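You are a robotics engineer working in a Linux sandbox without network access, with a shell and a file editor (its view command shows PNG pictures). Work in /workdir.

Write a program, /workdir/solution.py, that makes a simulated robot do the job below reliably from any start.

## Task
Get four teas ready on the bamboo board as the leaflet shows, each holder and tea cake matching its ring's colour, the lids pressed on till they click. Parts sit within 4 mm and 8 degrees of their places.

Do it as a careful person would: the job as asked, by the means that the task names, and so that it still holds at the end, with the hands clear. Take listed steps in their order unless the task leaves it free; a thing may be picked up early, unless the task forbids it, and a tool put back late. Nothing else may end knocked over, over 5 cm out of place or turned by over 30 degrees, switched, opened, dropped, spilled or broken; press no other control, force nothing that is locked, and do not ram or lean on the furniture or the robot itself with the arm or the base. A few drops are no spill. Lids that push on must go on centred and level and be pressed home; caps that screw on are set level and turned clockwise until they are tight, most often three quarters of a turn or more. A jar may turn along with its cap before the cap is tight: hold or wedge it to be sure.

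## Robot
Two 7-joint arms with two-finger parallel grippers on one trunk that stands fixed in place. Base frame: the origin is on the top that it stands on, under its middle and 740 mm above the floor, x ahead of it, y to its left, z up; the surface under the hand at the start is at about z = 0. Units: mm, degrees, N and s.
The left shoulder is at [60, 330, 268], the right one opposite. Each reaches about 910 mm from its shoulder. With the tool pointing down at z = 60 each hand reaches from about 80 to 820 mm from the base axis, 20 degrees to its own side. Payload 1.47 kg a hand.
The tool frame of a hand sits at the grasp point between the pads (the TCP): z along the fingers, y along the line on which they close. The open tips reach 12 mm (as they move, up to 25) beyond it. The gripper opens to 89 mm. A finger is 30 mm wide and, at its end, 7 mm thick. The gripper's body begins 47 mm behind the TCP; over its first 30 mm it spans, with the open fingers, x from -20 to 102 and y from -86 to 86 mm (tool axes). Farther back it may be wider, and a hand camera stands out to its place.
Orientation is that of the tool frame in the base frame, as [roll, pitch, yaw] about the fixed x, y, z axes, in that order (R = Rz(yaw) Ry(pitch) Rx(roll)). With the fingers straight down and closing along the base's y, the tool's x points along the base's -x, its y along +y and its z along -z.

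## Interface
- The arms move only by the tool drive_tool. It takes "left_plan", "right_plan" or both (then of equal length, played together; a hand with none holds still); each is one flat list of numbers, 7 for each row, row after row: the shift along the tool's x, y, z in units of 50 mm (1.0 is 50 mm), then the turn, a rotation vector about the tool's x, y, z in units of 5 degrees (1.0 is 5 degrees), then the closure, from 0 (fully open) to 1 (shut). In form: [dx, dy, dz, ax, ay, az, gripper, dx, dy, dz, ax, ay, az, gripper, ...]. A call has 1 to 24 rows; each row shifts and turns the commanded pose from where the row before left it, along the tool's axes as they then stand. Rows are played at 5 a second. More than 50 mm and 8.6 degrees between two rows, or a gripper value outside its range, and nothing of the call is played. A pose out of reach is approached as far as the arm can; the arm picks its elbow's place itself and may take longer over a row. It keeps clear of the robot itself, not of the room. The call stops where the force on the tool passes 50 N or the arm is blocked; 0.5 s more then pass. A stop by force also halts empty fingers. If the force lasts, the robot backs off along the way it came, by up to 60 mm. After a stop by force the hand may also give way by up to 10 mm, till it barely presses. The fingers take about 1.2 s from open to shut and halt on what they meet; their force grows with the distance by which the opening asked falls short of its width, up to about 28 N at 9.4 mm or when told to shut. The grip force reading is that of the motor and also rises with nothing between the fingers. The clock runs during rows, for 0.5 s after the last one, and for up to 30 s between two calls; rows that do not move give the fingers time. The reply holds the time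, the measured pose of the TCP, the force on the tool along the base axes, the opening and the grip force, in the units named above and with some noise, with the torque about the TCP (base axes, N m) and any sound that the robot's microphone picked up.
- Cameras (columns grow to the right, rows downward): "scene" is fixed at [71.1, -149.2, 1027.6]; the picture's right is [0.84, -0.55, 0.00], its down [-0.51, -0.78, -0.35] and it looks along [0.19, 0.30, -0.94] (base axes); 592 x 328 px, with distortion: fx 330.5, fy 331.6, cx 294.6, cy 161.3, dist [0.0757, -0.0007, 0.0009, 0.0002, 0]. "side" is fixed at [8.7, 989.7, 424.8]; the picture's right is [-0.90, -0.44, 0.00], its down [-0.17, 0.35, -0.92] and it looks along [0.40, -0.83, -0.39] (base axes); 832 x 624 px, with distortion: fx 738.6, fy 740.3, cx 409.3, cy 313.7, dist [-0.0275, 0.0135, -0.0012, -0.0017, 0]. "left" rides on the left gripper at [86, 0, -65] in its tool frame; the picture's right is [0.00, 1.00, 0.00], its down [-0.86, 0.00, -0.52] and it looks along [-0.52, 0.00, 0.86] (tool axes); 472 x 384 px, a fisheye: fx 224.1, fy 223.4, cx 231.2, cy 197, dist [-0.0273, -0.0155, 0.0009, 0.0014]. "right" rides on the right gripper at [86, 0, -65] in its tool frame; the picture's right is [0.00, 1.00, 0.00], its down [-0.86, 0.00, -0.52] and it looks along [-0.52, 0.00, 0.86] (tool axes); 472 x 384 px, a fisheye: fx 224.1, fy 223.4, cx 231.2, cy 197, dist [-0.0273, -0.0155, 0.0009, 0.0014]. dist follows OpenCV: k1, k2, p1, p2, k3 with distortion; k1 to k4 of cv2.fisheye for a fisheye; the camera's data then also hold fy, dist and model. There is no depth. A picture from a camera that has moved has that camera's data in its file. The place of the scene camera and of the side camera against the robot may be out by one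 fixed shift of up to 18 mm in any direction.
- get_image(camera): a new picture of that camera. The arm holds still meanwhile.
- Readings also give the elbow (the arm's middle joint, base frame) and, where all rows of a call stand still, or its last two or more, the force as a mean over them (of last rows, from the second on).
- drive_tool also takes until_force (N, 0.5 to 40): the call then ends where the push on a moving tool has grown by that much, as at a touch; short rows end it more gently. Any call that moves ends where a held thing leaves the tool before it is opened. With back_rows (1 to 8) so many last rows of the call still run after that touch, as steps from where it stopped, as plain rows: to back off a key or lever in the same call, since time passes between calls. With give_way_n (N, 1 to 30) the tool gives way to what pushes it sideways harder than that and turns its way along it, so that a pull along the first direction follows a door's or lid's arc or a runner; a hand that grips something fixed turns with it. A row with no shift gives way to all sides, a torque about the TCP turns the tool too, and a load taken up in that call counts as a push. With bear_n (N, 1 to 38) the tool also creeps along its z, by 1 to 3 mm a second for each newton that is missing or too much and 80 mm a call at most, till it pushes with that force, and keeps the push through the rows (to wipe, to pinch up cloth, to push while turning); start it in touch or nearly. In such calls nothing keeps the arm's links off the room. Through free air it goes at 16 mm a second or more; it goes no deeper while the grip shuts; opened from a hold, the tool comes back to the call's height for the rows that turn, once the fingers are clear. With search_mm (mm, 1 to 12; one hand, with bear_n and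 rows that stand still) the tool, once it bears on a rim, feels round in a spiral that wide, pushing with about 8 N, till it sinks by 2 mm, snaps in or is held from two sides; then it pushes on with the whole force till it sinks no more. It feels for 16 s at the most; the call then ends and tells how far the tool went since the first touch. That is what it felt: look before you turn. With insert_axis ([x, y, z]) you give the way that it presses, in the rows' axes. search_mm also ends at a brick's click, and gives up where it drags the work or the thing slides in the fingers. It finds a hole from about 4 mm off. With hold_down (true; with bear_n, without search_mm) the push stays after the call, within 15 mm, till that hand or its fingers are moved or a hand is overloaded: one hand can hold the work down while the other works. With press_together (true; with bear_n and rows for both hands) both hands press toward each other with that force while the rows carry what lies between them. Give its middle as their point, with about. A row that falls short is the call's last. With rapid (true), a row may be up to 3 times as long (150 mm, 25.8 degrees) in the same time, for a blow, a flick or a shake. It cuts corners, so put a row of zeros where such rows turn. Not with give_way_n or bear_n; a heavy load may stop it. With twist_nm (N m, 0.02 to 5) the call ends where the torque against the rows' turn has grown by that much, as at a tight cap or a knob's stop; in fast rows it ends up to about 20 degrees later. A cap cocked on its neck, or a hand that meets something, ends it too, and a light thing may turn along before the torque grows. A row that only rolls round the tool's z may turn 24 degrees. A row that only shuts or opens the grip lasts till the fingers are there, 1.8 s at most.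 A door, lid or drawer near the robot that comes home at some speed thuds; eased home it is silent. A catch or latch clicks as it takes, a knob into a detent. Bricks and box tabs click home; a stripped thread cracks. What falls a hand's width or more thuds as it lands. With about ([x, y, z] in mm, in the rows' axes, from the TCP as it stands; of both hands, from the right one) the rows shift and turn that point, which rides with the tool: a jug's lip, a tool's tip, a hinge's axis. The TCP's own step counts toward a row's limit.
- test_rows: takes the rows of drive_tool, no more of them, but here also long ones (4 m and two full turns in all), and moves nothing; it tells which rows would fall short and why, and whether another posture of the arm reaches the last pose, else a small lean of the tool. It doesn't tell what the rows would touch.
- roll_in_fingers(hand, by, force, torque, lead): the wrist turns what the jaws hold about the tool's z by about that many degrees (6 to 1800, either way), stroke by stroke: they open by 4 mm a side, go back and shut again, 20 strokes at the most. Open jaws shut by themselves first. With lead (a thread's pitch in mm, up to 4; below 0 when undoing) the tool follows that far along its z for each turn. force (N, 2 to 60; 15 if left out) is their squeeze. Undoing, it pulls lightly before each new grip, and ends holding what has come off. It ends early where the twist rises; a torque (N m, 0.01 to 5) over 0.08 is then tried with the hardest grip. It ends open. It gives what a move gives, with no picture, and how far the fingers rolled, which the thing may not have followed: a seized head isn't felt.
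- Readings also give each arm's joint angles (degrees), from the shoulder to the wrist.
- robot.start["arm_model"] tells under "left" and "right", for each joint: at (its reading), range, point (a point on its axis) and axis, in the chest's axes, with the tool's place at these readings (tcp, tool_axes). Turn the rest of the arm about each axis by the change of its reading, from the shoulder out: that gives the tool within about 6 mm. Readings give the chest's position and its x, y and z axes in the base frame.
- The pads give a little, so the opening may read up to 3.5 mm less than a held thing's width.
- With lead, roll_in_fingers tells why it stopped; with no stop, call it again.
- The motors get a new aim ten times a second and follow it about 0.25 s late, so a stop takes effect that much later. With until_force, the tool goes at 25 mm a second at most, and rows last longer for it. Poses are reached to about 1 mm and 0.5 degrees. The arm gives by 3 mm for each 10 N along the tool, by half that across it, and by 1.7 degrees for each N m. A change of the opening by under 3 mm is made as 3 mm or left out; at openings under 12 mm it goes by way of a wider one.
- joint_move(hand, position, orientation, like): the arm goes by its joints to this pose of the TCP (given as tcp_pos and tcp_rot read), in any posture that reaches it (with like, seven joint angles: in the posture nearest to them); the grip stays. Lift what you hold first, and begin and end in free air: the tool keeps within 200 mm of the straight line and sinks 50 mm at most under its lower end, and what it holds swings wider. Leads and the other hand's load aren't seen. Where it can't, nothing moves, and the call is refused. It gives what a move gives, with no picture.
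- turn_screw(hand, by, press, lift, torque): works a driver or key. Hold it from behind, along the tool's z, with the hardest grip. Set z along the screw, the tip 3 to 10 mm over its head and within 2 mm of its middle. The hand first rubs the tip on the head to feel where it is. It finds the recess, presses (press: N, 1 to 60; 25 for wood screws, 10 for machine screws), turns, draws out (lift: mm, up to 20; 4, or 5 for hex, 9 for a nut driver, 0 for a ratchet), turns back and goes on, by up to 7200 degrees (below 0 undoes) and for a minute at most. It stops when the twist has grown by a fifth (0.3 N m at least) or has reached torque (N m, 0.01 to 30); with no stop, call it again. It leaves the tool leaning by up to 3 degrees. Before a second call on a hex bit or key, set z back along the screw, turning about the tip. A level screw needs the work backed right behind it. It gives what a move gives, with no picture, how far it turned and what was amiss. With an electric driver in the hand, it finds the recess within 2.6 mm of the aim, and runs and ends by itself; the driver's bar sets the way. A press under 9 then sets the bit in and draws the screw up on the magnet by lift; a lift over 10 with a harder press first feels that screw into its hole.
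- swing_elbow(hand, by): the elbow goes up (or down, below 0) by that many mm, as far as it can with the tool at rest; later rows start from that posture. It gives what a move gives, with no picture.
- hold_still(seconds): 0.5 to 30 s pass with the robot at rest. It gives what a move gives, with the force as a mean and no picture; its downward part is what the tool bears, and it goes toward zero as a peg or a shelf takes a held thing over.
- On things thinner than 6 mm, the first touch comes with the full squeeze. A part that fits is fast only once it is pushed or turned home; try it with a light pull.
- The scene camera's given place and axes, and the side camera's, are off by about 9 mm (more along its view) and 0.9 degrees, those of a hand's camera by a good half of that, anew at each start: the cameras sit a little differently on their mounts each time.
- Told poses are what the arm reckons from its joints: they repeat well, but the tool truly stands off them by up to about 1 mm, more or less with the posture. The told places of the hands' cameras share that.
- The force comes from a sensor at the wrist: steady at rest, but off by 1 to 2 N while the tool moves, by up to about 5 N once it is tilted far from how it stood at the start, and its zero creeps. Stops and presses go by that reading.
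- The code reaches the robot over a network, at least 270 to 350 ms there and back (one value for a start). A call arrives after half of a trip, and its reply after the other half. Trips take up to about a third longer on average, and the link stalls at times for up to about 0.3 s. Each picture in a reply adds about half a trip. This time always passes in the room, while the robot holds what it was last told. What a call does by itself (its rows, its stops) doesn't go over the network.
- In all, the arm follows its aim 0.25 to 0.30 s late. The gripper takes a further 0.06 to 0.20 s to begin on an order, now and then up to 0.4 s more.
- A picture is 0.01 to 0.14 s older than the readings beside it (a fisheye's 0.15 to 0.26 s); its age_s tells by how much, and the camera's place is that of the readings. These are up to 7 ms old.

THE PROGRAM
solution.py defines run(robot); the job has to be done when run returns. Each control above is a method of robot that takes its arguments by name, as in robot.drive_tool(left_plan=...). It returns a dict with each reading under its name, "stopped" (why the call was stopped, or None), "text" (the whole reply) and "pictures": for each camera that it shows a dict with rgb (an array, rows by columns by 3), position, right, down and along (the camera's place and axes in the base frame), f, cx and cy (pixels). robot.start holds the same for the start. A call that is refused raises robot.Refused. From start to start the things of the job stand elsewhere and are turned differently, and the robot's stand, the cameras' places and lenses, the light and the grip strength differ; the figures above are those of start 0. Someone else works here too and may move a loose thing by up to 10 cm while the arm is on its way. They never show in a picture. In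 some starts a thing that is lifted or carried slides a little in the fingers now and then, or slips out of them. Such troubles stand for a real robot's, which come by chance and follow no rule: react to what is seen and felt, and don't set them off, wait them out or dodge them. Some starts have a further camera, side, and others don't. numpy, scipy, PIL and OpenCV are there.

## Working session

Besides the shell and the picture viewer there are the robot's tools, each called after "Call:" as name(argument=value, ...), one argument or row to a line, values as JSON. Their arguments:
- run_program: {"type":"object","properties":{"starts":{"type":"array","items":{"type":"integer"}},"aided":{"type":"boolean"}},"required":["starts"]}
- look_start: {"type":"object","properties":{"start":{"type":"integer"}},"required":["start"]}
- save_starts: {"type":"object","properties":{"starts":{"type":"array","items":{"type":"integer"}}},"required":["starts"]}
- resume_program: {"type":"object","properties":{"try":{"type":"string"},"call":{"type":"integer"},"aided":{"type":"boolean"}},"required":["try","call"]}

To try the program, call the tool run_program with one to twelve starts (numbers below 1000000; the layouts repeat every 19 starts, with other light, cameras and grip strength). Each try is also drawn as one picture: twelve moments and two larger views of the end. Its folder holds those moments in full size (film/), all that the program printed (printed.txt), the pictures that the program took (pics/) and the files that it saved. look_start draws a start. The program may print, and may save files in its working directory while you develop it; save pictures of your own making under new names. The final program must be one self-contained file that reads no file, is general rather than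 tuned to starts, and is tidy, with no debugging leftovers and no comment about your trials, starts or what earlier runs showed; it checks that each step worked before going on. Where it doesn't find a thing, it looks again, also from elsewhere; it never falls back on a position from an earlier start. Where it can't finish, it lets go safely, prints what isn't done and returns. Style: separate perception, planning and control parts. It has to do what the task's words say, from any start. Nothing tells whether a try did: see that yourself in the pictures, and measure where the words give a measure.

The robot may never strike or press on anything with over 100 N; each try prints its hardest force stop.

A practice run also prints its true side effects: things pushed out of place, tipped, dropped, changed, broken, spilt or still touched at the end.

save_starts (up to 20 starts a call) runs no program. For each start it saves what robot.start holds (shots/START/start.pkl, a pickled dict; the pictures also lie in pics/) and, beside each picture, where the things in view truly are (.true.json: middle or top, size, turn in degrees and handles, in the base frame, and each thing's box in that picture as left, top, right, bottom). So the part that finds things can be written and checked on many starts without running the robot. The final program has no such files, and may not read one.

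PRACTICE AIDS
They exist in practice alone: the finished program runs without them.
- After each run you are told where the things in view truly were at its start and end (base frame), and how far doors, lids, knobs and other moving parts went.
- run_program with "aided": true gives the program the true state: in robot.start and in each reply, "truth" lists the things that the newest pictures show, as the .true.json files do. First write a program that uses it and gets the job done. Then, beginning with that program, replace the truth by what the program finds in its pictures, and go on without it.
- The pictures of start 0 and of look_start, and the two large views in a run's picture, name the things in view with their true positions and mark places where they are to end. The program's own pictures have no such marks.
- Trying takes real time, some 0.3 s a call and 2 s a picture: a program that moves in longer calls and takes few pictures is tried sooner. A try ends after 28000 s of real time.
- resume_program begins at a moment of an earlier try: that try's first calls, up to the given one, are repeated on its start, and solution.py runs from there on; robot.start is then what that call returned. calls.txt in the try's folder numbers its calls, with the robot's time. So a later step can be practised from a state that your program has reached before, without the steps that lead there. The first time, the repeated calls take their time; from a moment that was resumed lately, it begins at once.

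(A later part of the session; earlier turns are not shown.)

```bash
cd /workdir && cat src/d_planning.py src/e_control.py
```

```text
# =================================================================================================
# Planning
# =================================================================================================

WRIST_LIMIT = 158.0     # how far the camera's side may turn from pointing away from the shoulder
ELBOW_ROOM = 195.0      # nearer to its shoulder than this, a hand only moves straight in and out
TRAVEL_Z = 150.0        # an empty hand at this height clears everything that stands on the table


def wrist_angle(shoulder, pose):
    return wrap(pose.turn - azimuth(pose.position - shoulder))


def route(shoulder, start, goal, height, wrist=None):
    """Way points up to the height, round the shoulder and down, never winding up the wrist."""
    def kept_off(point):
        radius = apart(point, shoulder)
        return point + max(ELBOW_ROOM - radius, 0) * heading(azimuth(point - shoulder))

    leave, arrive = (pose.at_height(max(height, pose.position[2])) for pose in (start, goal))
    a, b = kept_off(leave.position), kept_off(arrive.position)
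    first, last = wrist_angle(shoulder, start), wrist_angle(shoulder, goal)
    if wrist is not None:
        first = wrist + wrap(first - wrist)
    count = int(max(np.linalg.norm(b - a) / 130, abs(last - first) / 60)) + 1
    across = []
    for t in np.linspace(0, 1, count + 1):
        position = kept_off(a + t * (b - a))
        turn = azimuth(position - shoulder) + first + t * (last - first)
        across.append(Pose.of(position, turn, start.lean + t * (goal.lean - start.lean)))
    return [leave, *across, arrive, goal]


@dataclass
class Grip:
    """How a kind of part is taken."""
    wide: float         # opening on the way down
    shut: float         # opening that is asked for, to hold it
    width: float        # opening when it is held
    contact: float      # height on the part at which the pads bear
    overlap: float      # how far the tips reach below that
    most_lean: int
    aside: float        # how far the hand keeps back from the seat while the camera measures it


GRIP = {'holder': Grip(78, 54, 60, 40, 17, 30, 0), 'cup': Grip(84, 61, 62, 72, 14.5, 20, 40),
        'cake': Grip(44, 22, 26.5, 8, 5, 10, 75), 'lid': Grip(62, 46, 52.4, 14, 6, 10, 75)}
CAKE_DROP = 35.0    # the fingers fit into a cup till the cake is so far above its bottom


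@dataclass
class Transfer:
    part: Part
    ring: str
    grasp: Pose
    turn: float     # of the part when it is in place


def grasp_pose(part, turn, lean=0.0):
    grip = GRIP[part.kind]
    pose = Pose.of(part.on_axis(grip.contact), turn, (0, lean, 0))
    overlap = grip.overlap - 15 * np.tan(np.radians(abs(lean)))
    return pose.shifted((overlap - tip_reach(grip.width)) * pose.axes[:, 2])


def release_pose(hold, seat):
    """The tool's pose that brings a held part to its seat."""
    axes = seat.frame @ hold.frame.T
    if hold.kind == 'cake':
        axes = Pose.of(seat.base, Pose(seat.base, axes).turn).axes
    return Pose(seat.base - axes @ hold.base + (hold.kind == 'cake') * CAKE_DROP * UP, axes)


def carry_height(hold):
    """Height of the tool at which a held part passes over the cups."""
    return max(TRAVEL_Z, 100 + hold.base[2])


def beside(pose, kind, z):
    """The pose at height z from which the camera looks down on the place under the given one."""
    return pose.at_height(z).shifted(-GRIP[kind].aside * heading(pose.turn))


def column(middle, radius, top):
    """Points on the wall and the top of an upright cylinder."""
    spokes = heading(np.linspace(0, 360, int(radius) + 6, endpoint=False))
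    rings = [(radius, z) for z in np.arange(top, 0, -8.0)] + [(radius / 2, top)]
    return np.vstack([at_height(middle, z) + r * spokes for r, z in rings])


def handle_points(part):
    return part.to_world(np.vstack([HANDLE + (dx, dy, 2) for dx in (-3, 3) for dy in (-4, 4)]))


def obstacle_points(parts, board, shoulders):
    """Points on all that a hand must keep clear of: parts, board, leaflet, mast and pedestals."""
    points = [column(part.base, part.radius, part.base[2] + part.height) for part in parts]
    points += [handle_points(part) for part in parts if part.kind == 'holder']
    points += [column(shoulder, 50, 270) for shoulder in shoulders]
    points += [column((0, 0), 35, 330), column((0, 0), 58, 110), column((55, 0), 32, 110)]
    y, z = np.meshgrid(board.centre[1] + np.arange(-260, 261, 12.0), np.arange(0, 280, 12.0))
    points.append(np.stack([LEAFLET_X + LEAFLET_SLOPE * z, y, z], -1).reshape(-1, 3))
    corners = BOARD_HALF * [(1, 1), (1, -1), (-1, -1), (-1, 1), (1, 1)]
    corners = board.centre + corners @ heading(np.array([board.turn, board.turn + 90]))
    points += [np.linspace(a, b, 32) for a, b in zip(corners, corners[1:])]
    return np.vstack(points)


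def clearance(pose, gap, obstacles):
    boxes = np.concatenate([gripper_boxes(gap), CAMERA_AND_WRIST])[:, :, None]
    local = (obstacles - pose.position) @ pose.axes
    local = local[(np.abs(local - (30, 0, -110)) < (100, 110, 170)).all(1)]
    outside = np.maximum(boxes[:, 0] - local, local - boxes[:, 1]).clip(0)
    return np.sqrt((outside ** 2).sum(-1).min(initial=400))


def awkwardness(shoulder, pose, gaps, obstacles):
    """What speaks against a pose: a wound wrist, little room, a folded arm; inf if it won't do."""
    wrist = abs(wrist_angle(shoulder, pose))
    if wrist > WRIST_LIMIT:
        return np.inf
    room = min(clearance(pose, gap, obstacles) for gap in gaps)
    folded = max(165 - apart(pose.position - 150 * pose.axes[:, 2], shoulder), 0)
    return (wrist / 150) ** 4 + 6 / min(room, 15) + folded / 8 if room > 2.5 else np.inf


def transfers(scene, part, ring, shoulder, shoulders):
    """Ways for one arm to take a part and set it in its place, the best first."""
    grip, options = GRIP[part.kind], []
    at_source = obstacle_points(scene.parts(part), scene.board, shoulders)
    if part.kind == 'holder':
        at_source = np.vstack([at_source, handle_points(part)])
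    at_seat = obstacle_points(scene.parts(part, *scene.stack(ring)), scene.board, shoulders)
    inward = azimuth(scene.board.centre - scene.board.ring(ring))

    def trouble_at_seat(grasp, turn):
        hold = grasp.hold_of(part)
        release = release_pose(hold, scene.seat(part, ring, turn))
        look = beside(release, part.kind, carry_height(hold))
        return (awkwardness(shoulder, release, [grip.wide], at_seat)
                + awkwardness(shoulder, look, [grip.width], at_seat)
                + (part.kind == 'lid') * abs(wrap(release.turn - inward)) / 60)

    turns = np.arange(0, 360, 10.0)
    for lean in range(-grip.most_lean, grip.most_lean + 1, 10):
        grasps = [grasp_pose(part, turn, lean) for turn in turns]
        if part.kind != 'holder':
            troubles = [trouble_at_seat(grasps[0], part.turn + spin) for spin in turns]
        for grasp in grasps:
            cost = abs(lean) / 7 + awkwardness(shoulder, grasp, (grip.wide, grip.width), at_source)
            if np.isinf(cost):
                continue
            if part.kind == 'holder':
                turn = scene.board.turn
                cost += trouble_at_seat(grasp, turn)
            else:
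                turn = part.turn + turns[np.argmin(troubles)] - grasp.turn
                cost += min(troubles)
            options.append((cost, Transfer(part, ring, grasp, turn)))
    return [option for cost, option in sorted(options, key=lambda o: o[0]) if np.isfinite(cost)]


def way_on(shoulder, scene, transfer):
    """Way points from the grasp to the place."""
    hold = transfer.grasp.hold_of(transfer.part)
    release = release_pose(hold, scene.seat(transfer.part, transfer.ring, transfer.turn))
    height = carry_height(hold)
    look = beside(release, hold.kind, height)
    return route(shoulder, transfer.grasp, look, height) + [release.at_height(height), release]


# =================================================================================================
# Control
# =================================================================================================

OPEN = 89.0
ROW_SHIFT, ROW_TURN = 50.0, 5.0     # units of a row
MOST_ROWS = 24


class Setback(Exception):
    """A step did not work out; the job looks round and tries again."""


class Arm:
    """One arm with its gripper and camera."""

    def __init__(self, robot, name):
        self.robot, self.name = robot, name
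        self.reply = robot.start
        self.shoulder = at_height(robot.start['arm_model'][name]['point'][0], 0)
        self.side = 1 if name == 'left' else -1
        self.aim, self.gap_asked = self.pose, OPEN
        self.correction = np.zeros(6)
        self.heard = ''

    def reading(self, name):
        return np.array(self.reply[f'{self.name}_{name}'], float)

    @property
    def pose(self):
        axes = Rotation.from_euler('xyz', self.reading('tcp_rot'), degrees=True).as_matrix()
        return Pose(self.reading('tcp_pos'), axes)

    @property
    def gap(self):
        return float(self.reading('finger_gap'))

    @property
    def force(self):
        return self.reading('contact_force')

    def look(self):
        picture = self.robot.get_image(camera=self.name)['pictures'][self.name]
        return View(picture, self.pose, self.gap, self.correction)

    def route_to(self, goal, height=TRAVEL_Z):
        wrist = self.side * self.reading('joint angles')[6]
        return route(self.shoulder, self.aim, goal, height, wrist)

    def rows(self, way, gap, shift=45.0, turn=8.0):
        """Rows that lead from the present aim through the way points."""
        rows, here = [], self.aim
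        for pose in way:
            move, spin = pose.position - here.position, rotation_vector(here.axes.T @ pose.axes)
            size = max(np.linalg.norm(move) / shift, np.linalg.norm(spin) / turn)
            count = int(np.ceil(size - 1e-6))
            for i in range(count):
                axes = here.axes @ turned(spin * i / count)
                rows.append([*(move @ axes / count / ROW_SHIFT), *(spin / count / ROW_TURN),
                             1 - gap / OPEN])
            here = pose
        return rows

    def rest(self, count=2):
        return [[0.0] * 6 + [1 - self.gap_asked / OPEN]] * count

    def plan_of(self, rows):
        return {f'{self.name}_plan': [float(number) for row in rows for number in row]}

    def reaches(self, way, gap=OPEN):
        rows = self.rows(way, gap, shift=400, turn=120) or self.rest()
        return 'every row is in reach' in self.robot.test_rows(**self.plan_of(rows))['text']

    def play(self, rows, **options):
        """Plays the rows; gives the reason if they were stopped."""
        for first in range(0, len(rows), MOST_ROWS):
            self.reply = self.robot.drive_tool(**self.plan_of(rows[first:first + MOST_ROWS]),
                                               **options)
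            self.heard += str(self.reply.get('heard') or '')
            if self.reply['stopped']:
                self.aim = self.pose
                return self.reply['stopped']
        return None

    def follow(self, way, pace=45.0, exact=False):
        """Goes through the way points and, if exact, works off what error is left at the last."""
        stopped = self.play(self.rows(way, self.gap_asked, pace) + self.rest())
        if stopped:
            raise Setback(f'the {self.name} arm stopped: {stopped}')
        self.aim = goal = way[-1]
        for _ in range(3):
            error = goal.position - self.pose.position
            skew = rotation_vector(self.pose.axes.T @ goal.axes)
            if np.linalg.norm(error) > 15 or np.linalg.norm(skew) > 5:
                self.aim = self.pose
                raise Setback(f'the {self.name} arm fell short')
            if np.abs(error).max() < (0.6 if exact else 3) and np.abs(skew).max() < 0.4:
                break
            shift, spin = 0.7 * error @ goal.axes / ROW_SHIFT, 0.7 * skew / ROW_TURN
            self.play([[*shift, *spin, 1 - self.gap_asked / OPEN]] + self.rest())

    def go(self, goal, height=TRAVEL_Z, exact=False):
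        self.follow(self.route_to(goal, height), exact=exact)

    def feel_to(self, goal, force, pace=5.0):
        """Moves toward the goal till the push grows by the force; tells whether it did."""
        touched = self.play(self.rows([goal], self.gap_asked, pace), until_force=force)
        if not touched:
            self.aim = goal
        return bool(touched)

    def grip(self, gap):
        self.gap_asked = gap
        self.play(self.rest())

    def nudge(self, shift):
        goal = self.aim.shifted(shift)
        if not self.play(self.rows([goal], self.gap_asked) + self.rest()):
            self.aim = goal
```

```bash
cd /workdir && cat src/f_job.py dev/tap.py dev/lab.py dev/build.py
```

```text
# =================================================================================================
# The job
# =================================================================================================

class Job:
    def __init__(self, robot):
        self.arms = [Arm(robot, 'right'), Arm(robot, 'left')]
        self.arm = None     # the one at work; the other is parked
        self.scene = Scene()

    # ---- getting to know the table ----------------------------------------------------------

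    def park(self, arm):
        arm.go(Pose.of((330, 560 * arm.side, 260), 90 * arm.side))

    def use(self, arm):
        if arm is not self.arm:
            for other in self.arms:
                if other is not arm:
                    self.park(other)
            self.arm = arm

    def look_from(self, pose):
        self.arm.go(pose)
        return self.arm.look()

    def locate_board(self):
        for y in (20, 160, -120):
            view = self.look_from(Pose.of((300, y, 260), 90 * self.arm.side))
            board = find_board(view, least=0.3)
            if board:
                return board
        raise Setback('the board is not to be seen')

    def calibrate_camera(self):
        """Finds how the camera sits on the hand, from views of the board all round."""
        arm, board = self.arm, self.scene.board or self.locate_board()
        views = []
        for wrist, across, z in ((-110, -45, 130), (0, 0, 200), (0, 50, 130), (110, 45, 130)):
            turn = azimuth(board.centre - arm.shoulder) - wrist * arm.side
            place = at_height(board.centre + across * heading(turn + 90), z)
            views.append(self.look_from(Pose.of(place, turn)))
        correction, board = calibrate(views, board)
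        if correction is None:
            raise Setback('the views of the board disagree')
        arm.correction, self.scene.board = correction, board

    def survey(self):
        """Looks over the working arm's half of the table."""
        side, middle = self.arm.side, self.scene.board.centre[1]
        for place, turn in (((320, middle + 330 * side, 260), 90 * side),
                            ((230, middle + 170 * side, 220), 0)):
            self.scene.update(self.look_from(Pose.of(place, turn)))

    # ---- taking a part ----------------------------------------------------------------------

    def nearest_arm(self, part):
        return min(self.arms, key=lambda arm: apart(arm.shoulder, part.base))

    def next_pair(self, kind):
        """The loose part of that kind and the ring that are handiest now."""
        scene = self.scene
        pairs = [(part, ring) for ring in RING_AT if (kind, ring) not in scene.placed
                 for part in scene.supply(kind, ring)]
        if not pairs:
            raise Setback(f'a {kind} is not to be seen')
        return min(pairs, key=lambda pair: apart(pair[0].base, scene.board.ring(pair[1]))
                   + 1000 * (self.nearest_arm(pair[0]) is not self.arm))

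    def plan(self, part, ring):
        shoulders = [arm.shoulder for arm in self.arms]
        for arm in sorted(self.arms, key=lambda arm: apart(arm.shoulder, part.base)):
            self.use(arm)
            for transfer in transfers(self.scene, part, ring, arm.shoulder, shoulders)[:40]:
                way = arm.route_to(transfer.grasp) + way_on(arm.shoulder, self.scene, transfer)
                if arm.reaches(way, GRIP[part.kind].wide):
                    return transfer
        raise Setback(f'no hand can take the {part}')

    def approach(self, kind):
        """Brings a hand over a part that it has just seen there, and gives the plan for it."""
        looked_at = None
        for _ in range(5):
            transfer = self.plan(*self.next_pair(kind))
            self.arm.gap_asked = GRIP[kind].wide
            self.arm.go(transfer.grasp.at_height(TRAVEL_Z), exact=True)
            if looked_at is not None and apart(looked_at, transfer.part.base) < 20:
                return transfer
            looked_at = transfer.part.base
            self.scene.update(self.arm.look())
        raise Setback(f'the {kind} does not stay where it was seen')

    def take(self, transfer):
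        """Takes the part and lifts it; gives how it lies in the hand."""
        arm, scene, part = self.arm, self.scene, transfer.part
        grip = GRIP[part.kind]
        if arm.feel_to(transfer.grasp, force=5):
            raise Setback(f'something is in the way to the {part}')
        arm.follow([transfer.grasp], exact=True)
        view = arm.look()
        seen = fit_part(view, part, scene.parts(part), least_shown=0.2)
        hold = arm.pose.hold_of(with_turn(view, seen, within=20))
        if seen.match < 0.4 or apart(seen.base, part.base) > 6:
            raise Setback(f'the {part} is not between the fingers')
        arm.grip(grip.shut)
        hold.base[1] = 0
        scene.loose.remove(part)
        arm.follow([transfer.grasp.shifted(15 * UP)], pace=8)
        arm.follow([transfer.grasp.at_height(carry_height(hold))], pace=25)
        return self.check_hold(arm.look(), hold)

    def check_hold(self, view, hold):
        seen = fit_held(view, hold)
        if seen is None:
            raise Setback(f'the {hold} is not in the hand')
        return seen

    # ---- putting it in place ----------------------------------------------------------------

    def release_pose(self, transfer, hold):
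        return release_pose(hold, self.scene.seat(hold, transfer.ring, transfer.turn))

    def carry(self, transfer, hold):
        """Carries the part to just above its seat, measuring both; gives how it lies in the hand."""
        arm, scene, kind = self.arm, self.scene, hold.kind
        height = carry_height(hold)
        arm.go(beside(self.release_pose(transfer, hold), kind, height), height)
        view = arm.look()
        hold = self.check_hold(view, hold)
        hiding = [view.tool.carrying(hold)]
        found = scene.refit_board(view, hiding)
        if kind != 'holder':
            found = scene.refit_placed(view, 'holder' if kind == 'cup' else 'cup', transfer.ring,
                                       hiding)
        if not found:
            raise Setback(f'the place for the {hold} is not where it was')
        arm.follow([self.release_pose(transfer, hold).at_height(height)], exact=True)
        for _ in range(3):
            above = self.release_pose(transfer, hold).shifted(ENTRY[kind] * UP)
            if arm.feel_to(above, force=5):
                raise Setback(f'something is in the way of the {hold}')
            arm.follow([above], exact=True)
            if kind == 'lid':
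                break
            hold = self.check_hold(arm.look(), hold)
            if apart(self.release_pose(transfer, hold).position, above.position) < 0.8:
                break
        return hold

    def set_down(self, transfer, hold):
        arm, kind = self.arm, hold.kind
        goal = self.release_pose(transfer, hold)
        arm.follow([goal.at_height(arm.aim.position[2])], exact=True)
        blocked = arm.feel_to(goal.shifted(4 * UP), force=4, pace=3)
        if blocked:
            raise Setback(f'the {hold} does not go in')
        if kind == 'cake':
            arm.feel_to(goal, force=3, pace=1.5)
            arm.grip(29)
            arm.grip(14)
        else:
            arm.feel_to(goal.shifted(-UP), force=3, pace=1.2)
            if kind == 'lid':
                self.press_home()
            arm.grip(GRIP[kind].wide)
        self.scene.placed[kind, transfer.ring] = self.scene.seat(hold, transfer.ring, transfer.turn)
        arm.follow([goal.shifted(25 * UP)], pace=8)

    def press_home(self):
        """Presses down in steps, keeping the hand from wandering, till the lid clicks."""
        arm = self.arm
        arm.heard, start, idle = '', arm.pose, arm.force[2]
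        for _ in range(16):
            drift = at_height(start.position - arm.pose.position, 0)
            arm.nudge(0.8 * drift - 2 * UP)
            if 'snap' in arm.heard or arm.force[2] - idle > 32:
                break
        arm.aim = arm.aim.at_height(arm.aim.position[2])
        arm.follow([start.at_height(arm.pose.position[2] + 0.5)])
        if 'snap' not in arm.heard:
            raise Setback('the lid does not click')

    def check_placed(self, kind, ring):
        arm, scene = self.arm, self.scene
        over = Pose.of(at_height(scene.board.ring(ring), TRAVEL_Z), arm.aim.turn)
        view = self.look_from(beside(over, kind, TRAVEL_Z))
        scene.refit_board(view)
        if kind == 'cake':
            scene.refit_placed(view, 'cup', ring)
        if not scene.refit_placed(view, kind, ring):
            raise Setback(f'the {kind} at the {ring} ring is not in place')

    def centre_cake(self, ring):
        """Slides a cake that came to rest off the middle there, under the shut finger tips."""
        arm, scene = self.arm, self.scene
        for _ in range(4):
            cake, cup, middle = scene.placed['cake', ring], scene.placed['cup', ring], scene.board.ring(ring)
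            if apart(cake.base, middle) < 2 and apart(cake.base, cup.base) < 2:
                return
            touch = Pose.of(cake.on_axis(cake.height + tip_reach(0)), arm.aim.turn)
            arm.grip(0)
            arm.go(touch.at_height(125), 125, exact=True)
            arm.feel_to(touch.shifted(5 * UP), force=4)
            arm.feel_to(touch.shifted(-4 * UP), force=3, pace=1.2)
            shift = at_height(middle - cake.base, 0)
            play = 1.4 * unit(at_height(cup.base - cake.base, 0))
            arm.follow([arm.aim.shifted(shift + play), arm.aim.shifted(shift)], pace=1.5)
            arm.follow([arm.aim.shifted(8 * UP), touch.at_height(125)], pace=8)
            self.check_placed('cake', ring)

    def run(self):
        for arm in self.arms:
            self.use(arm)
            self.calibrate_camera()
            self.survey()
        for kind in STEPS:
            while any((kind, ring) not in self.scene.placed for ring in RING_AT):
                transfer = self.approach(kind)
                hold = self.carry(transfer, self.take(transfer))
                self.set_down(transfer, hold)
                self.check_placed(kind, transfer.ring)
                if kind == 'cake':
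                    self.centre_cake(transfer.ring)
        self.park(self.arm)


ENTRY = {'holder': 18.0, 'cup': 46.0, 'cake': 43.0, 'lid': 12.0}


def run(robot):
    Job(robot).run()
import pickle, traceback
np.set_printoptions(precision=1,suppress=True,linewidth=200)
LOG=open('log.txt','w')
def log(*a): print(*a,file=LOG,flush=True)
class Tap:
    """records every picture with readings and truth"""
    def __init__(s,robot): s.r=robot; s.n=0; s.last=robot.start; s.truth=None; s.job=None
    def __getattr__(s,k): return getattr(s.r,k)
    def drive_tool(s,**kw):
        s.last=L=s.r.drive_tool(**kw); h='left' if 'left_plan' in kw else 'right'
        if L['stopped'] or L.get('heard') or 'until_force' in kw or len(kw[h+'_plan'])<=21:
            log('      drive',h,len(kw[h+'_plan'])//7,{k:v for k,v in kw.items() if 'plan' not in k} or '',L[h+'_tcp_pos'],'F',L[h+'_contact_force'],'gap',L[h+'_finger_gap'],L[h+'_finger_force'],'t',L['time'],L['stopped'] or '',L.get('heard') or '')
        return L
    def test_rows(s,**kw):
        r=s.r.test_rows(**kw)
        if 'every row is in reach' not in r['text']: log('      test',r['text'][:230].replace('\n',' '))
        return r
    def get_image(s,camera):
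        r=s.r.get_image(camera=camera); s.truth=r.get('truth')
        arm=[a for a in s.job.arms if a.name==camera]
        pickle.dump(dict(pic=r['pictures'][camera],hand=camera,corr=arm and arm[0].correction,stack=list(STACK),scene=pickle.dumps(dump_scene(s.job.scene)),last={k:v for k,v in s.last.items() if k not in('pictures','truth')},truth=s.truth),open(f'v{s.n:03d}_{camera}_{STACK[-1] if STACK else ""}.pkl','wb'))
        log('      pic',s.n,s.last[camera+'_tcp_pos'] if arm else ''); s.n+=1
        return r
def dump_scene(sc): return dict(board=sc.board and vars(sc.board),loose=[vars(p) for p in sc.loose],placed={k:vars(p) for k,p in sc.placed.items()})
STACK=[]; TAP=None
def true_of(p):
    best=None
    for t in TAP.truth or []:
        if p.kind in t['name'] and t['name'].startswith(p.colour) and ('guest' in t['name'])==(p.kind=='cup'):
            c=np.array(t['centre'],float)
            if p.kind=='holder': c-=12*heading(t['yaw'])
            e=p.on_axis(p.height/2)-c
            if best is None or np.linalg.norm(e)<np.linalg.norm(best[0]): best=(e,t)
    if best is None or np.linalg.norm(best[0])>60: return ''
    e,t=best
    return f' err {e} tilt {t["tilt"]}'+(f' dturn {wrap(p.turn-t["yaw"]):.1f}' if p.kind=='holder' else '')
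def show(p): return f'{p} {p.base} turn {p.turn:.0f} tilt {p.tilt:.1f} match {p.match:.2f}'+true_of(p)
def traced(cls,name,after=None):
    f=getattr(cls,name)
    def g(self,*a,**k):
        if not after: log('  '*len(STACK)+name,*[x for x in a if isinstance(x,(str,Part))],f't={TAP.last["time"]}')
        if name not in('look_from','use'): STACK.append(name)
        try: r=f(self,*a,**k)
        except Setback as e: log('   SETBACK in',name,e); raise
        finally:
            if name not in('look_from','use'): STACK.pop()
        if after: after(self,r,*a)
        return r
    setattr(cls,name,g)
_run=run
def run(robot):
    global TAP
    TAP=Tap(robot); init=Job.__init__
    def new(self,robot): init(self,robot); TAP.job=self
    Job.__init__=new
    AFTER=dict(plan=lambda j,t,*a: log('    plan',j.arm.name,show(t.part),t.ring,f'turn {t.grasp.turn:.0f} lean {t.grasp.lean[1]:.0f} -> {wrap(t.turn-t.part.turn+t.grasp.turn):.0f}'),
       check_hold=lambda j,h,v,*a: log('    hold',h.base,show(v.tool.carrying(h))),
       check_placed=lambda j,r,k,ring: log('    placed',show(j.scene.placed[k,ring]),'off ring',(j.scene.placed[k,ring].base-j.scene.board.ring(ring))[:2]),
       calibrate_camera=lambda j,r: log('    calibrated',j.arm.name,np.round(j.arm.correction,2).tolist(),j.scene.board),
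       survey=lambda j,*r: [log('    loose',show(p)) for p in j.scene.loose])
    for n,f in list(vars(Job).items()):
        if callable(f) and not n.startswith('_') and n not in ('run','nearest_arm','next_pair','release_pose','look_from','use','park'): traced(Job,n,AFTER.get(n))
    traced(Scene,'refit_placed',lambda s,r,v,k,ring,*a: log('    refit',r,show(s.placed[k,ring])) if (k,ring) in s.placed else 0)
    traced(Scene,'refit_board',lambda s,r,*a: log('    board',r,s.board.centre,round(s.board.turn,1)))
    try: _run(TAP)
    except Exception: print(traceback.format_exc()[-700:]); log(traceback.format_exc())
import sys,pickle,glob,time,os; sys.path.insert(0,'/workdir/dev')
import core
from core import *
np.set_printoptions(precision=2,suppress=True,linewidth=200)
def load(f):
    d=pickle.load(open(f,'rb')); d.setdefault('hand','left' if 'left' in f else 'right'); d['file']=f; return d
def tool(d):
    h=d['hand']; return Pose(np.array(d['last'][h+'_tcp_pos'],float),Rotation.from_euler('xyz',d['last'][h+'_tcp_rot'],degrees=True).as_matrix())
def view(d,corr=np.zeros(6)): return View(d['pic'],tool(d),d['last'][d['hand']+'_finger_gap'],corr)
def truth_parts(tr,off=12):
    out=[]
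    for t in tr:
        n=t['name']; c=np.array(t['centre'],float)
        kind='holder' if 'holder' in n else 'cake' if 'cake' in n else 'lid' if 'lid' in n else 'cup' if 'guest cup' in n else None
        if not kind: continue
        if kind=='holder': c=c-off*heading(t['yaw'])
        p=Part(kind,n.split()[0],at_height(c,t['foot_top_z'][0]),turned(t["yaw"]*UP),match=1.0); p.true_tilt=t['tilt']; out.append(p)
    return out
def truth_board(tr):
    for t in tr:
        if 'board' in t['name']: return Board(at_height(t['centre'],18),t['yaw'])
def calib(run,h):
    D=[load(f) for f in sorted(glob.glob(f'{run}/v*_{h}_cal*.pkl')+glob.glob(f'{run}/v*_{h}_first.pkl'))]
    V=[view(d) for d in D]
    return calibrate(V,truth_board(D[0]['truth'])),truth_board(D[0]['truth'])
def draw(v,rgb,parts,scale=3,gain=1.5,others=None):
    im=cv2.resize(np.clip(rgb[:,:,::-1]*float(gain),0,255).astype(np.uint8),None,fx=scale,fy=scale,interpolation=cv2.INTER_CUBIC)
    for p in parts:
        pts,n,off,sh=part_edges(v,p,1.5,[q for q in (others or parts) if q is not p])
        for (u,w),o in zip((v.project(pts)[0]+.5)*scale-.5,off):
            cv2.circle(im,(int(round(u)),int(round(w))),1,(255,0,255) if np.isfinite(o) else (0,0,255),-1)
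    return im
def crop(v,im,p,scale,size=480):
    u=(v.project(p.on_axis(p.height/2))[0]*scale).astype(int)+size
    return cv2.copyMakeBorder(im,size,size,size,size,0)[u[1]-size//2:u[1]+size//2,u[0]-size//2:u[0]+size//2]
def sheet(ims,cols,out='/tmp/m.png'):
    ims=list(ims)
    while len(ims)%cols: ims.append(ims[0]*0)
    cv2.imwrite(out,np.vstack([np.hstack(ims[i:i+cols]) for i in range(0,len(ims),cols)]))
import sys,glob
s=''.join(open(f).read() for f in sorted(glob.glob('/workdir/src/*.py')))
open('/workdir/dev/core.py','w').write(s)
for extra in sys.argv[1:]: s+='\n\n'+open(f'/workdir/dev/{extra}.py').read()
open('/workdir/solution.py','w').write(s)
```

```bash
cd /workdir && ls runs runs/012_start2 | head -100 && cat runs/012_start2/log.txt | head -150; cat dev/t4.py dev/t9.py; nproc; free -g
```

```text
runs:
002_start2
003_start2
004_start2
005_start2
006_start2
007_start2
008_start2
009_start2
010_start2
011_start0
011_start12
011_start5
011_start9
012_start2

runs/012_start2:
calls.txt
film
film.png
log.txt
pics
printed.txt
solution.py
v000_right_locate_board.pkl
v001_right_calibrate_camera.pkl
v002_right_calibrate_camera.pkl
v003_right_calibrate_camera.pkl
v004_right_calibrate_camera.pkl
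v005_right_survey.pkl
v006_right_survey.pkl
v007_left_calibrate_camera.pkl
v008_left_calibrate_camera.pkl
v009_left_calibrate_camera.pkl
v010_left_calibrate_camera.pkl
v011_left_survey.pkl
v012_left_survey.pkl
v013_left_approach.pkl
v014_left_take.pkl
v015_left_take.pkl
v016_left_carry.pkl
v017_left_carry.pkl
v018_left_check_placed.pkl
v019_left_approach.pkl
v020_left_take.pkl
v021_left_take.pkl
v022_left_carry.pkl
v023_left_carry.pkl
v024_left_carry.pkl
  locate_board t=9.2
      pic 0 [300.1, 20.2, 258.4]
      pic 1 [262.0, 11.6, 129.2]
      pic 2 [297.9, 38.4, 199.3]
      pic 3 [255.9, 65.4, 129.0]
      pic 4 [288.3, -5.0, 129.1]
    calibrated right [0.99, 0.21, -2.88, -0.16, 0.27, -0.58] Board(centre=array([295.2,  39.3,  18. ]), turn=np.float64(-90.09337446619404))
      pic 5 [319.9, -290.7, 259.2]
      pic 6 [230.1, -130.7, 220.2]
    loose white cup [ 452.5 -336.1    4. ] turn 0 tilt 0.0 match 0.87 err [ 0.5 -1.1 -0.1] tilt 0
    loose white cup [ 453.1 -185.6    4. ] turn 0 tilt 0.0 match 0.74 err [ 1.1 -0.6 -0.1] tilt 0
    loose yellow holder [ 229.3 -192.3    4. ] turn 78 tilt 0.0 match 0.95 err [ 1.4 -0.7  0. ] tilt 0 dturn 3.0
    loose red holder [ 229.8 -328.8    4. ] turn -78 tilt 0.0 match 0.68 err [ 1.9 -0.3  0. ] tilt 0 dturn -3.0
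    loose white lid [ 340.8 -171.7    4. ] turn 0 tilt 0.0 match 1.00 err [0.8 0.3 0.2] tilt 0
    loose white lid [ 340.  -349.3    4. ] turn 0 tilt 0.0 match 1.00
    loose green cake [ 301.5 -259.6    4. ] turn 0 tilt 0.0 match 1.00 err [ 1.5  0.4 -0.2] tilt 0
    loose blue cake [ 381.6 -259.6    4. ] turn 0 tilt 0.0 match 1.00 err [ 1.6  0.4 -0.2] tilt 0
    loose blue holder [115.4 134.1   0. ] turn 137 tilt 0.0 match 0.64 err [-0.2 -1.6  0. ] tilt 0 dturn 1.0
      pic 7 [334.1, 15.5, 129.3]
      pic 8 [295.8, 39.1, 199.3]
      pic 9 [334.6, 70.6, 129.3]
      pic 10 [310.5, -3.4, 129.2]
    calibrated left [3.32, -3.28, -4.23, 0.07, 0.25, 0.21] Board(centre=array([296.5,  40.6,  18. ]), turn=np.float64(-90.25369672477656))
      pic 11 [319.7, 370.7, 260.1]
      pic 12 [229.8, 209.9, 220.0]
    loose white cup [ 452.5 -336.1    4. ] turn 0 tilt 0.0 match 0.87 err [ 0.5 -1.1 -0.1] tilt 0
    loose white cup [ 453.1 -185.6    4. ] turn 0 tilt 0.0 match 0.74 err [ 1.1 -0.6 -0.1] tilt 0
    loose yellow holder [ 229.3 -192.3    4. ] turn 78 tilt 0.0 match 0.95 err [ 1.4 -0.7  0. ] tilt 0 dturn 3.0
    loose red holder [ 229.8 -328.8    4. ] turn -78 tilt 0.0 match 0.68 err [ 1.9 -0.3  0. ] tilt 0 dturn -3.0
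    loose white lid [ 340.8 -171.7    4. ] turn 0 tilt 0.0 match 1.00 err [0.8 0.3 0.2] tilt 0
    loose white lid [ 340.  -349.3    4. ] turn 0 tilt 0.0 match 1.00
    loose green cake [ 301.5 -259.6    4. ] turn 0 tilt 0.0 match 1.00 err [ 1.5  0.4 -0.2] tilt 0
    loose blue cake [ 381.6 -259.6    4. ] turn 0 tilt 0.0 match 1.00 err [ 1.6  0.4 -0.2] tilt 0
    loose blue holder [116.8 137.1   0. ] turn 138 tilt 0.0 match 0.88 err [1.2 1.5 0. ] tilt 0 dturn 2.0
    loose white cup [453.5 414.8   4. ] turn 0 tilt 0.0 match 0.76 err [ 1.5 -0.2 -0.1] tilt 0
    loose white cup [452.9 264.2   4. ] turn 0 tilt 0.0 match 0.76 err [ 0.9 -0.8 -0.1] tilt 0
    loose green holder [226.7 353.6   4. ] turn 99 tilt 0.0 match 0.95 err [1.2 0.5 0. ] tilt 0 dturn 2.0
    loose white lid [341.  428.4   4. ] turn 0 tilt 0.0 match 1.00 err [1.  0.4 0.2] tilt 0
    loose white lid [341.1 252.    4. ] turn 0 tilt 0.0 match 1.00 err [ 1.1 -0.   0.2] tilt 0
    loose yellow cake [301.1 339.7   4. ] turn 0 tilt 0.0 match 0.77 err [ 1.1 -0.3 -0.2] tilt 0
    loose red cake [381.2 339.7   4. ] turn 0 tilt 0.0 match 1.00 err [ 1.2 -0.3 -0.2] tilt 0
approach holder t=89.8
    plan left blue holder [116.8 137.1   0. ] turn 138 tilt 0.0 match 0.88 err [1.2 1.5 0. ] tilt 0 dturn 2.0 blue turn 170 lean 0 -> -58
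      drive left 2  [116.9, 136.0, 150.7] F [0.4, -0.5, 0.4] gap 78.1 0.1 t 100.6  
      drive left 3  [117.3, 137.3, 149.8] F [-0.2, -0.9, 0.5] gap 78.1 0.0 t 102.1  
      pic 13 [117.3, 137.3, 149.8]
    plan left blue holder [116.8 136.5   0. ] turn 135 tilt 0.0 match 0.82 err [ 1.2  0.8 -0. ] tilt 0 dturn -1.0 blue turn 170 lean 0 -> -55
      drive left 3  [117.4, 137.2, 149.9] F [-0.2, -0.6, 0.5] gap 78.1 0.0 t 106.4  
      drive left 3  [117.0, 135.6, 150.3] F [0.3, -0.4, 0.1] gap 78.1 0.1 t 107.9  
      drive left 3  [116.2, 136.5, 150.0] F [0.1, -0.3, 0.1] gap 78.1 0.1 t 109.3  
      drive left 3  [117.3, 137.2, 150.1] F [0.5, -0.8, 0.4] gap 78.1 0.2 t 110.8  
take t=110.8
      drive left 22 {'until_force': 5} [116.8, 136.9, 44.4] F [0.1, -0.5, 0.6] gap 78.1 0.0 t 117.1  
      drive left 2  [117.0, 136.8, 44.6] F [0.0, -0.7, 0.3] gap 78.1 0.0 t 118.4  
      drive left 3  [117.1, 136.8, 44.1] F [0.3, -0.3, 0.1] gap 78.1 0.1 t 119.8  
      pic 14 [117.1, 136.8, 44.1]
      drive left 2  [117.1, 136.7, 44.5] F [0.1, -0.3, 0.8] gap 58.7 13.7 t 122.9  
      pic 15 [117.1, 136.5, 150.3]
    hold [-2.8 -0.1 44.8] blue holder [119.7 135.9 105.5] turn 134 tilt 1.9 match 0.73 err [ 3.5 -0.4 -0.5] tilt 0 dturn -2.0
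carry blue holder t=126.7
      pic 16 [245.5, -16.7, 149.9]
    hold [-3.1 -1.5 47. ] blue holder [245.5 -14.7 102.9] turn -91 tilt 0.2 match 0.81 err [-1.   3.3 -3.1] tilt 2 dturn -3.3
    board True [296.7  40.2  18. ] -90.2
      drive left 3  [244.4, -17.3, 149.5] F [0.2, -0.6, -1.0] gap 58.7 14.1 t 134.4  
      drive left 16 {'until_force': 5} [244.4, -17.4, 73.1] F [0.4, -0.7, -0.3] gap 58.7 14.0 t 138.5  
      drive left 2  [244.3, -17.5, 73.2] F [0.0, -0.5, -0.2] gap 58.7 13.8 t 139.8  
      pic 17 [244.3, -17.5, 73.2]
    hold [-2.4 -1.3 46.8] blue holder [244.7 -16.4  26.4] turn -90 tilt 0.5 match 0.84 err [-0.6  3.8 -2.6] tilt 2 dturn -3.3
set_down blue holder t=139.8
      drive left 3  [243.9, -17.0, 73.1] F [0.2, -0.5, -0.4] gap 58.7 14.6 t 141.9  
      drive left 5 {'until_force': 4} [243.2, -16.4, 58.7] F [-0.8, -0.3, -0.1] gap 58.7 14.2 t 143.8  
      drive left 5 {'until_force': 3} [243.3, -16.8, 57.6] F [0.0, 0.4, 0.6] gap 58.7 13.8 t 145.4 stopped in row 4 (left hand): the force on the tool changed by as much as was asked; the commanded pose now lies on the row's line, as far along as the tool got 
      drive left 2  [243.2, -16.8, 57.5] F [0.3, -0.4, 0.5] gap 78.1 0.2 t 147.1  
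      pic 18 [244.8, -15.9, 150.4]
    board True [297.2  39.4  18. ] -90.1
    refit True blue holder [246.2 -17.7   8. ] turn -88 tilt 0.0 match 0.97 err [1.8 0.4 0. ] tilt 0 dturn -1.1
    placed blue holder [246.2 -17.7   8. ] turn -88 tilt 0.0 match 0.97 err [1.8 0.4 0. ] tilt 0 dturn -1.1 off ring [ 1.1 -1.2]
approach holder t=150.8
      test left hand would fall short: row 5 (row 5: joint 2, 4 at its end (1 is at the shoulder); short by 5.0 mm and 0.0 degrees; another posture of the arm reaches the last pose)
      test left hand would fall short: row 5 (row 5: joint 2, 4 at its end (1 is at the shoulder); short by 5.0 mm and 0.0 degrees; another posture of the arm reaches the last pose)
      test left hand would fall short: row 5 (row 5: joint 2, 4 at its end (1 is at the shoulder); short by 5.0 mm and 0.0 degrees; another posture of the arm reaches the last pose)
      test left hand would fall short: row 5 (row 5: joint 2, 4 at its end (1 is at the shoulder); short by 5.0 mm and 0.0 degrees; another posture of the arm reaches the last pose)
      test left hand would fall short: row 5 (row 5: joint 2, 4 at its end (1 is at the shoulder); short by 5.0 mm and 0.0 degrees; another posture of the arm reaches the last pose)
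      test left hand would fall short: row 5 (row 5: joint 2, 4 at its end (1 is at the shoulder); short by 5.0 mm and 0.0 degrees; another posture of the arm reaches the last pose)
      test left hand would fall short: row 5 (row 5: joint 2, 4 at its end (1 is at the shoulder); short by 5.0 mm and 0.0 degrees; another posture of the arm reaches the last pose)
      test left hand would fall short: row 5 (row 5: joint 2, 4 at its end (1 is at the shoulder); short by 5.0 mm and 0.0 degrees; another posture of the arm reaches the last pose)
      test left hand would fall short: row 5 (row 5: joint 2, 4 at its end (1 is at the shoulder); short by 5.0 mm and 0.0 degrees; another posture of the arm reaches the last pose)
      test left hand would fall short: row 5 (row 5: joint 2, 4 at its end (1 is at the shoulder); short by 5.0 mm and 0.0 degrees; another posture of the arm reaches the last pose)
      test left hand would fall short: row 5 (row 5: joint 4, 7 at its end (1 is at the shoulder); short by 17.0 mm and 0.0 degrees; another posture of the arm reaches the last pose)
      test left hand would fall short: row 5 (row 5: joint 2, 4 at its end (1 is at the shoulder); short by 5.0 mm and 0.0 degrees; another posture of the arm reaches the last pose)
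      test left hand would fall short: row 5 (row 5: joint 2, 4 at its end (1 is at the shoulder); short by 5.0 mm and 0.0 degrees; another posture of the arm reaches the last pose)
      test left hand would fall short: row 5 (row 5: joint 2, 4 at its end (1 is at the shoulder); short by 5.0 mm and 0.0 degrees; another posture of the arm reaches the last pose)
      test left hand would fall short: row 5 (row 5: joint 2, 4 at its end (1 is at the shoulder); short by 5.0 mm and 0.0 degrees; another posture of the arm reaches the last pose)
    plan left green holder [226.7 353.6   4. ] turn 99 tilt 0.0 match 0.95 err [1.2 0.5 0. ] tilt 0 dturn 2.0 green turn 90 lean 10 -> -99
      drive left 3  [226.3, 355.1, 149.8] F [0.2, -0.9, -0.2] gap 78.1 0.1 t 165.3  
      pic 19 [226.3, 355.1, 149.8]
      test left hand would fall short: row 4 (row 4: joint 2, 4 at its end (1 is at the shoulder); short by 5.0 mm and 0.0 degrees; another posture of the arm reaches the last pose)
      test left hand would fall short: row 4 (row 4: joint 2, 4 at its end (1 is at the shoulder); short by 5.0 mm and 0.0 degrees; another posture of the arm reaches the last pose)
      test left hand would fall short: row 4 (row 4: joint 2, 4 at its end (1 is at the shoulder); short by 5.0 mm and 0.0 degrees; another posture of the arm reaches the last pose)
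      test left hand would fall short: row 4 (row 4: joint 2, 4 at its end (1 is at the shoulder); short by 5.0 mm and 0.0 degrees; another posture of the arm reaches the last pose)
      test left hand would fall short: row 4 (row 4: joint 2, 4 at its end (1 is at the shoulder); short by 5.0 mm and 0.0 degrees; another posture of the arm reaches the last pose)
      test left hand would fall short: row 4 (row 4: joint 2, 4 at its end (1 is at the shoulder); short by 5.0 mm and 0.0 degrees; another posture of the arm reaches the last pose)
      test left hand would fall short: row 4 (row 4: joint 2, 4 at its end (1 is at the shoulder); short by 5.0 mm and 0.0 degrees; another posture of the arm reaches the last pose)
      test left hand would fall short: row 4 (row 4: joint 2, 4 at its end (1 is at the shoulder); short by 5.0 mm and 0.0 degrees; another posture of the arm reaches the last pose)
      test left hand would fall short: row 7 (row 7: joint 2, 4 at its end (1 is at the shoulder); short by 5.0 mm and 0.0 degrees; another posture of the arm reaches the last pose)
      test left hand would fall short: row 7 (row 7: joint 2, 4 at its end (1 is at the shoulder); short by 5.0 mm and 0.0 degrees; another posture of the arm reaches the last pose)
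      test left hand would fall short: row 7 (row 7: joint 2, 4 at its end (1 is at the shoulder); short by 5.0 mm and 0.0 degrees; another posture of the arm reaches the last pose)
      test left hand would fall short: row 4 (row 4: joint 4, 7 at its end (1 is at the shoulder); short by 19.0 mm and 0.0 degrees; another posture of the arm reaches the last pose)
      test left hand would fall short: row 6 (row 6: joint 2, 4 at its end (1 is at the shoulder); short by 5.0 mm and 0.0 degrees; another posture of the arm reaches the last pose)
      test left hand would fall short: row 4 (row 4: joint 2, 4 at its end (1 is at the shoulder); short by 5.0 mm and 0.0 degrees; another posture of the arm reaches the last pose)
      test left hand would fall short: row 6 (row 6: joint 2, 4 at its end (1 is at the shoulder); short by 5.0 mm and 0.0 degrees; another posture of the arm reaches the last pose)
    plan left green holder [226.2 353.3   4. ] turn 97 tilt 0.0 match 0.84 err [0.7 0.2 0. ] tilt 0 dturn 0.0 green turn 90 lean 10 -> -97
      drive left 3  [226.0, 354.0, 149.8] F [-0.1, -0.8, 0.2] gap 78.1 0.2 t 177.9  
take t=177.9
      drive left 20 {'until_force': 5} [226.5, 355.1, 51.0] F [0.0, -0.7, 0.0] gap 78.1 0.0 t 182.8  
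      drive left 2  [226.4, 355.1, 50.9] F [-0.1, -1.0, 0.0] gap 78.1 0.0 t 184.1  
      drive left 3  [226.3, 355.2, 50.7] F [0.3, -0.4, 0.5] gap 78.1 0.1 t 185.6  
      drive left 3  [226.3, 353.8, 49.7] F [0.1, -0.5, -0.3] gap 78.1 0.0 t 187.1  
      drive left 3  [225.5, 354.3, 50.6] F [0.1, -0.8, 0.0] gap 78.1 0.1 t 188.6  
      pic 20 [225.5, 354.3, 50.6]
      drive left 2  [225.6, 354.5, 51.1] F [-0.5, -1.0, 3.5] gap 59.7 15.3 t 191.6  
      pic 21 [225.9, 353.6, 150.0]
    hold [ 6.1  0.5 46.8] green holder [226.5 351.4 102.9] turn 98 tilt 0.8 match 0.56 err [ 1.2 -0.4 -0.1] tilt 0 dturn 1.1
carry green holder t=195.3
      pic 22 [350.2, 93.6, 149.9]
    hold [ 2.9 -0.9 48.4] green holder [351.3  98.5 101.6] turn -91 tilt 0.4 match 0.90 err [ 1.2  3.4 -1.4] tilt 1 dturn 0.1
    board True [296.2  40.2  18. ] -90.1
      drive left 3  [347.3, 91.6, 150.1] F [0.1, -0.7, -0.3] gap 59.7 14.7 t 205.8  
      drive left 16 {'until_force': 5} [346.7, 91.9, 74.1] F [-0.4, -0.7, -0.3] gap 59.7 15.0 t 209.9  
      drive left 2  [346.8, 92.0, 74.2] F [-0.4, -0.6, -0.2] gap 59.7 14.5 t 211.2  
      pic 23 [346.8, 92.0, 74.2]
    hold [ 2.  -1.2 49.3] green holder [348.6  97.6  25.2] turn -90 tilt 0.4 match 0.89 err [ 1.5  4.4 -1.8] tilt 1 dturn 0.1
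      drive left 1 {'until_force': 5} [346.6, 91.8, 74.9] F [-0.2, -0.6, 0.0] gap 59.7 14.8 t 213.0  
      drive left 2  [346.4, 91.8, 74.8] F [0.1, -0.5, -0.4] gap 59.7 14.1 t 214.3  
      drive left 3  [347.0, 91.1, 75.0] F [0.1, -0.4, 0.1] gap 59.7 14.5 t 215.7  
      pic 24 [347.0, 91.1, 75.0]
    hold [ 2.3 -1.2 49.4] green holder [348.5  95.9  25.8] turn -90 tilt 0.3 match 0.88 err [ 1.6  4.  -2.2] tilt 2 dturn -0.4
set_down green holder t=215.7
      drive left 3  [347.0, 91.1, 75.0] F [-0.2, -0.1, -0.2] gap 59.7 14.5 t 217.8  
      drive left 5 {'until_force': 4} [347.5, 90.7, 63.7] F [0.1, -0.6, 0.2] gap 59.3 14.3 t 219.9 stopped in row 5 (left hand): the force on the tool changed by as much as was asked; the commanded pose now lies on the row's line, as far along as the tool got 
   SETBACK in set_down the green holder does not go in
Traceback (most recent call last):
  File "solution.py", line 1263, in run
    try: _run(TAP)
         ~~~~^^^^^
  File "solution.py", line 1196, in run
    Job(robot).run()
    ~~~~~~~~~~~~~~^^
  File "solution.py", line 1185, in run
    self.set_down(transfer, hold)
from lab import *
from scipy.optimize import minimize
data=[]
for r in sorted(glob.glob('runs/011_*')):
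  for h in ('right','left'):
    (c,b),tb=calib(r,h)
    for f in sorted(glob.glob(f'{r}/v*_{h}_*.pkl')): data.append((load(f),c))
D=[load(f) for f in sorted(glob.glob('runs/005_start2/cal_right_*.pkl'))]
c2,b=calibrate([view(d) for d in D],Board(np.array([295,40,18.]),-90))
for f in ['006_start2/holder_hover','006_start2/holder_at','006_start2/cup_hover','006_start2/cup_at','006_start2/cake_hover','006_start2/cake_at','008_start2/lid_hover','008_start2/lid_at']:
    data.append((load(f'runs/{f}.pkl'),c2))
print({t['name']:t['size'] for t in data[0][0]['truth']})
kind=sys.argv[1]; items=[]
for d,c in data:
    v=view(d,c); P=truth_parts(d['truth'])
    for p in P:
        dist=np.linalg.norm(p.on_axis(p.height)-v.eye)
        if p.kind==kind and p.base[2]<5 and dist<(175 if kind!='cake' else 260):
            O=[o for o in P if o is not p and apart(o.base,p.base)<130]
            q=fit_part(v,p,O); 
            if q.match>.4: items.append([v,q,O,p,dist])
    if len(items)>14: items=sorted(items,key=lambda i:i[4])[:14]
print(len(items),[int(i[4]) for i in items])
M={'holder':(lambda x:[(0,x[0]),(x[3],x[1]),(41,x[2]),(42,x[2]-.5)],[24,30,31,38]),
 'cup':(lambda x:[(0,x[0]),(71.3,x[1]),(71.7,x[2]-.5),(72.7,x[2]),(73.8,x[2]-.7)],[23,32.3,34]),
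 'cake':(lambda x:[(0,x[0]),(9,x[1]),(13,x[2]),(16.2,x[3]),(18.5,x[4]),(19.6,1.0)],[13,13.3,12.2,9.5,5.8]),
 'lid':(lambda x:[(0,31),(x[1]-.1,31),(x[1],x[0]),(x[1]+1,x[0]),(6.5+x[2],26.5),(18.5,26.0)],[36,3,1.])}
mk,x0=M[kind]
def cost(x):
    core.PROFILE[kind]=np.array(mk(x),float); s=0
    for v,q,O,p,dist in items:
        pts,n,off,sh=part_edges(v,q,2,[]); off=off/v.pixel_size(pts); 
        st=robust_step(n[:,:2]/v.pixel_size(pts)[:,None],off,.7,(5,5),0); r=off-n[:,:2]@st/v.pixel_size(pts)
        s+=np.mean(np.where(np.isfinite(r),1-np.exp(-.5*(r/.8)**2),1))
    return s/len(items)
print(cost(np.array(x0)))
r=minimize(cost,x0,method='Nelder-Mead',options=dict(initial_simplex=np.vstack([x0,x0+np.eye(len(x0))*1.]),maxfev=90)); print(kind,r.x,r.fun); cost(r.x)
for v,q,O,p,dist in items: q=fit_part(v,q,O); print(int(dist),(q.base-p.base)[:2],round(q.match,2),end=' | ')
from lab import *
# t9 run n n n : overlays truth (magenta) for near parts
ims=[]
for n in sys.argv[2:]:
    d=load(glob.glob(f'runs/{sys.argv[1]}*/v{int(n):03d}*')[0]); v=view(d,d['corr'])
    P=[q for q in truth_parts(d['truth']) if apart(q.base,v.tool.position)<30] if d['truth'] else []
    im=draw(v,d['pic']['rgb'],P,2,1.4)[60:720,140:800]; cv2.putText(im,d['file'].split('/')[-1],(3,14),0,.5,(0,255,255),1); ims.append(im)
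sheet(ims,min(3,len(ims)))
2
               total        used        free      shared  buff/cache   available
Mem:               3           0           3           0           0           3
Swap:              0           0           0
```

View /workdir/start0/pics/000_scene.png

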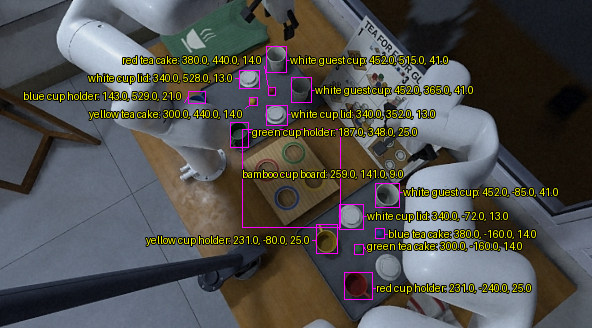

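View /workdir/start0/pics/000_side.png

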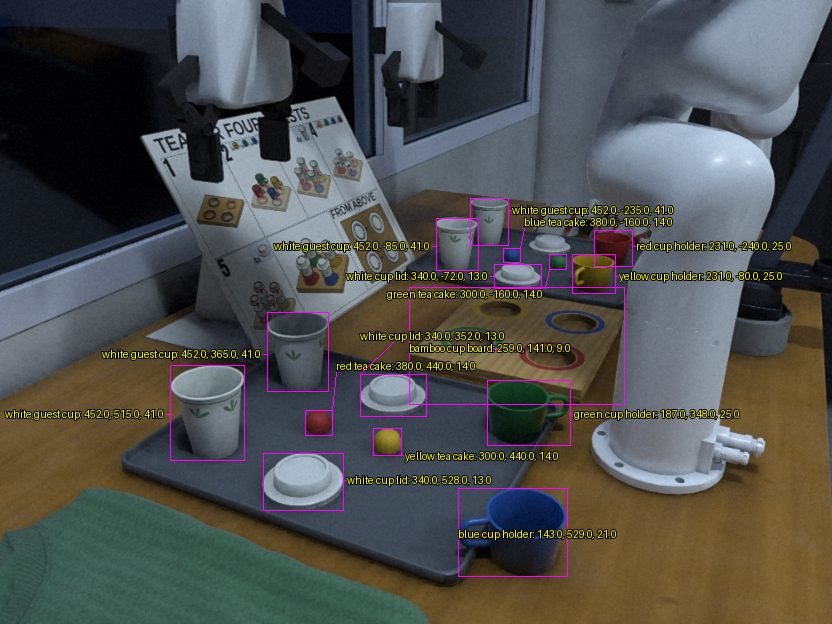

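```bash
cd /workdir && python3 dev/build.py && python3 dev/t9.py 012 14 15 17 20 21 23
```

```text
(no output)
```

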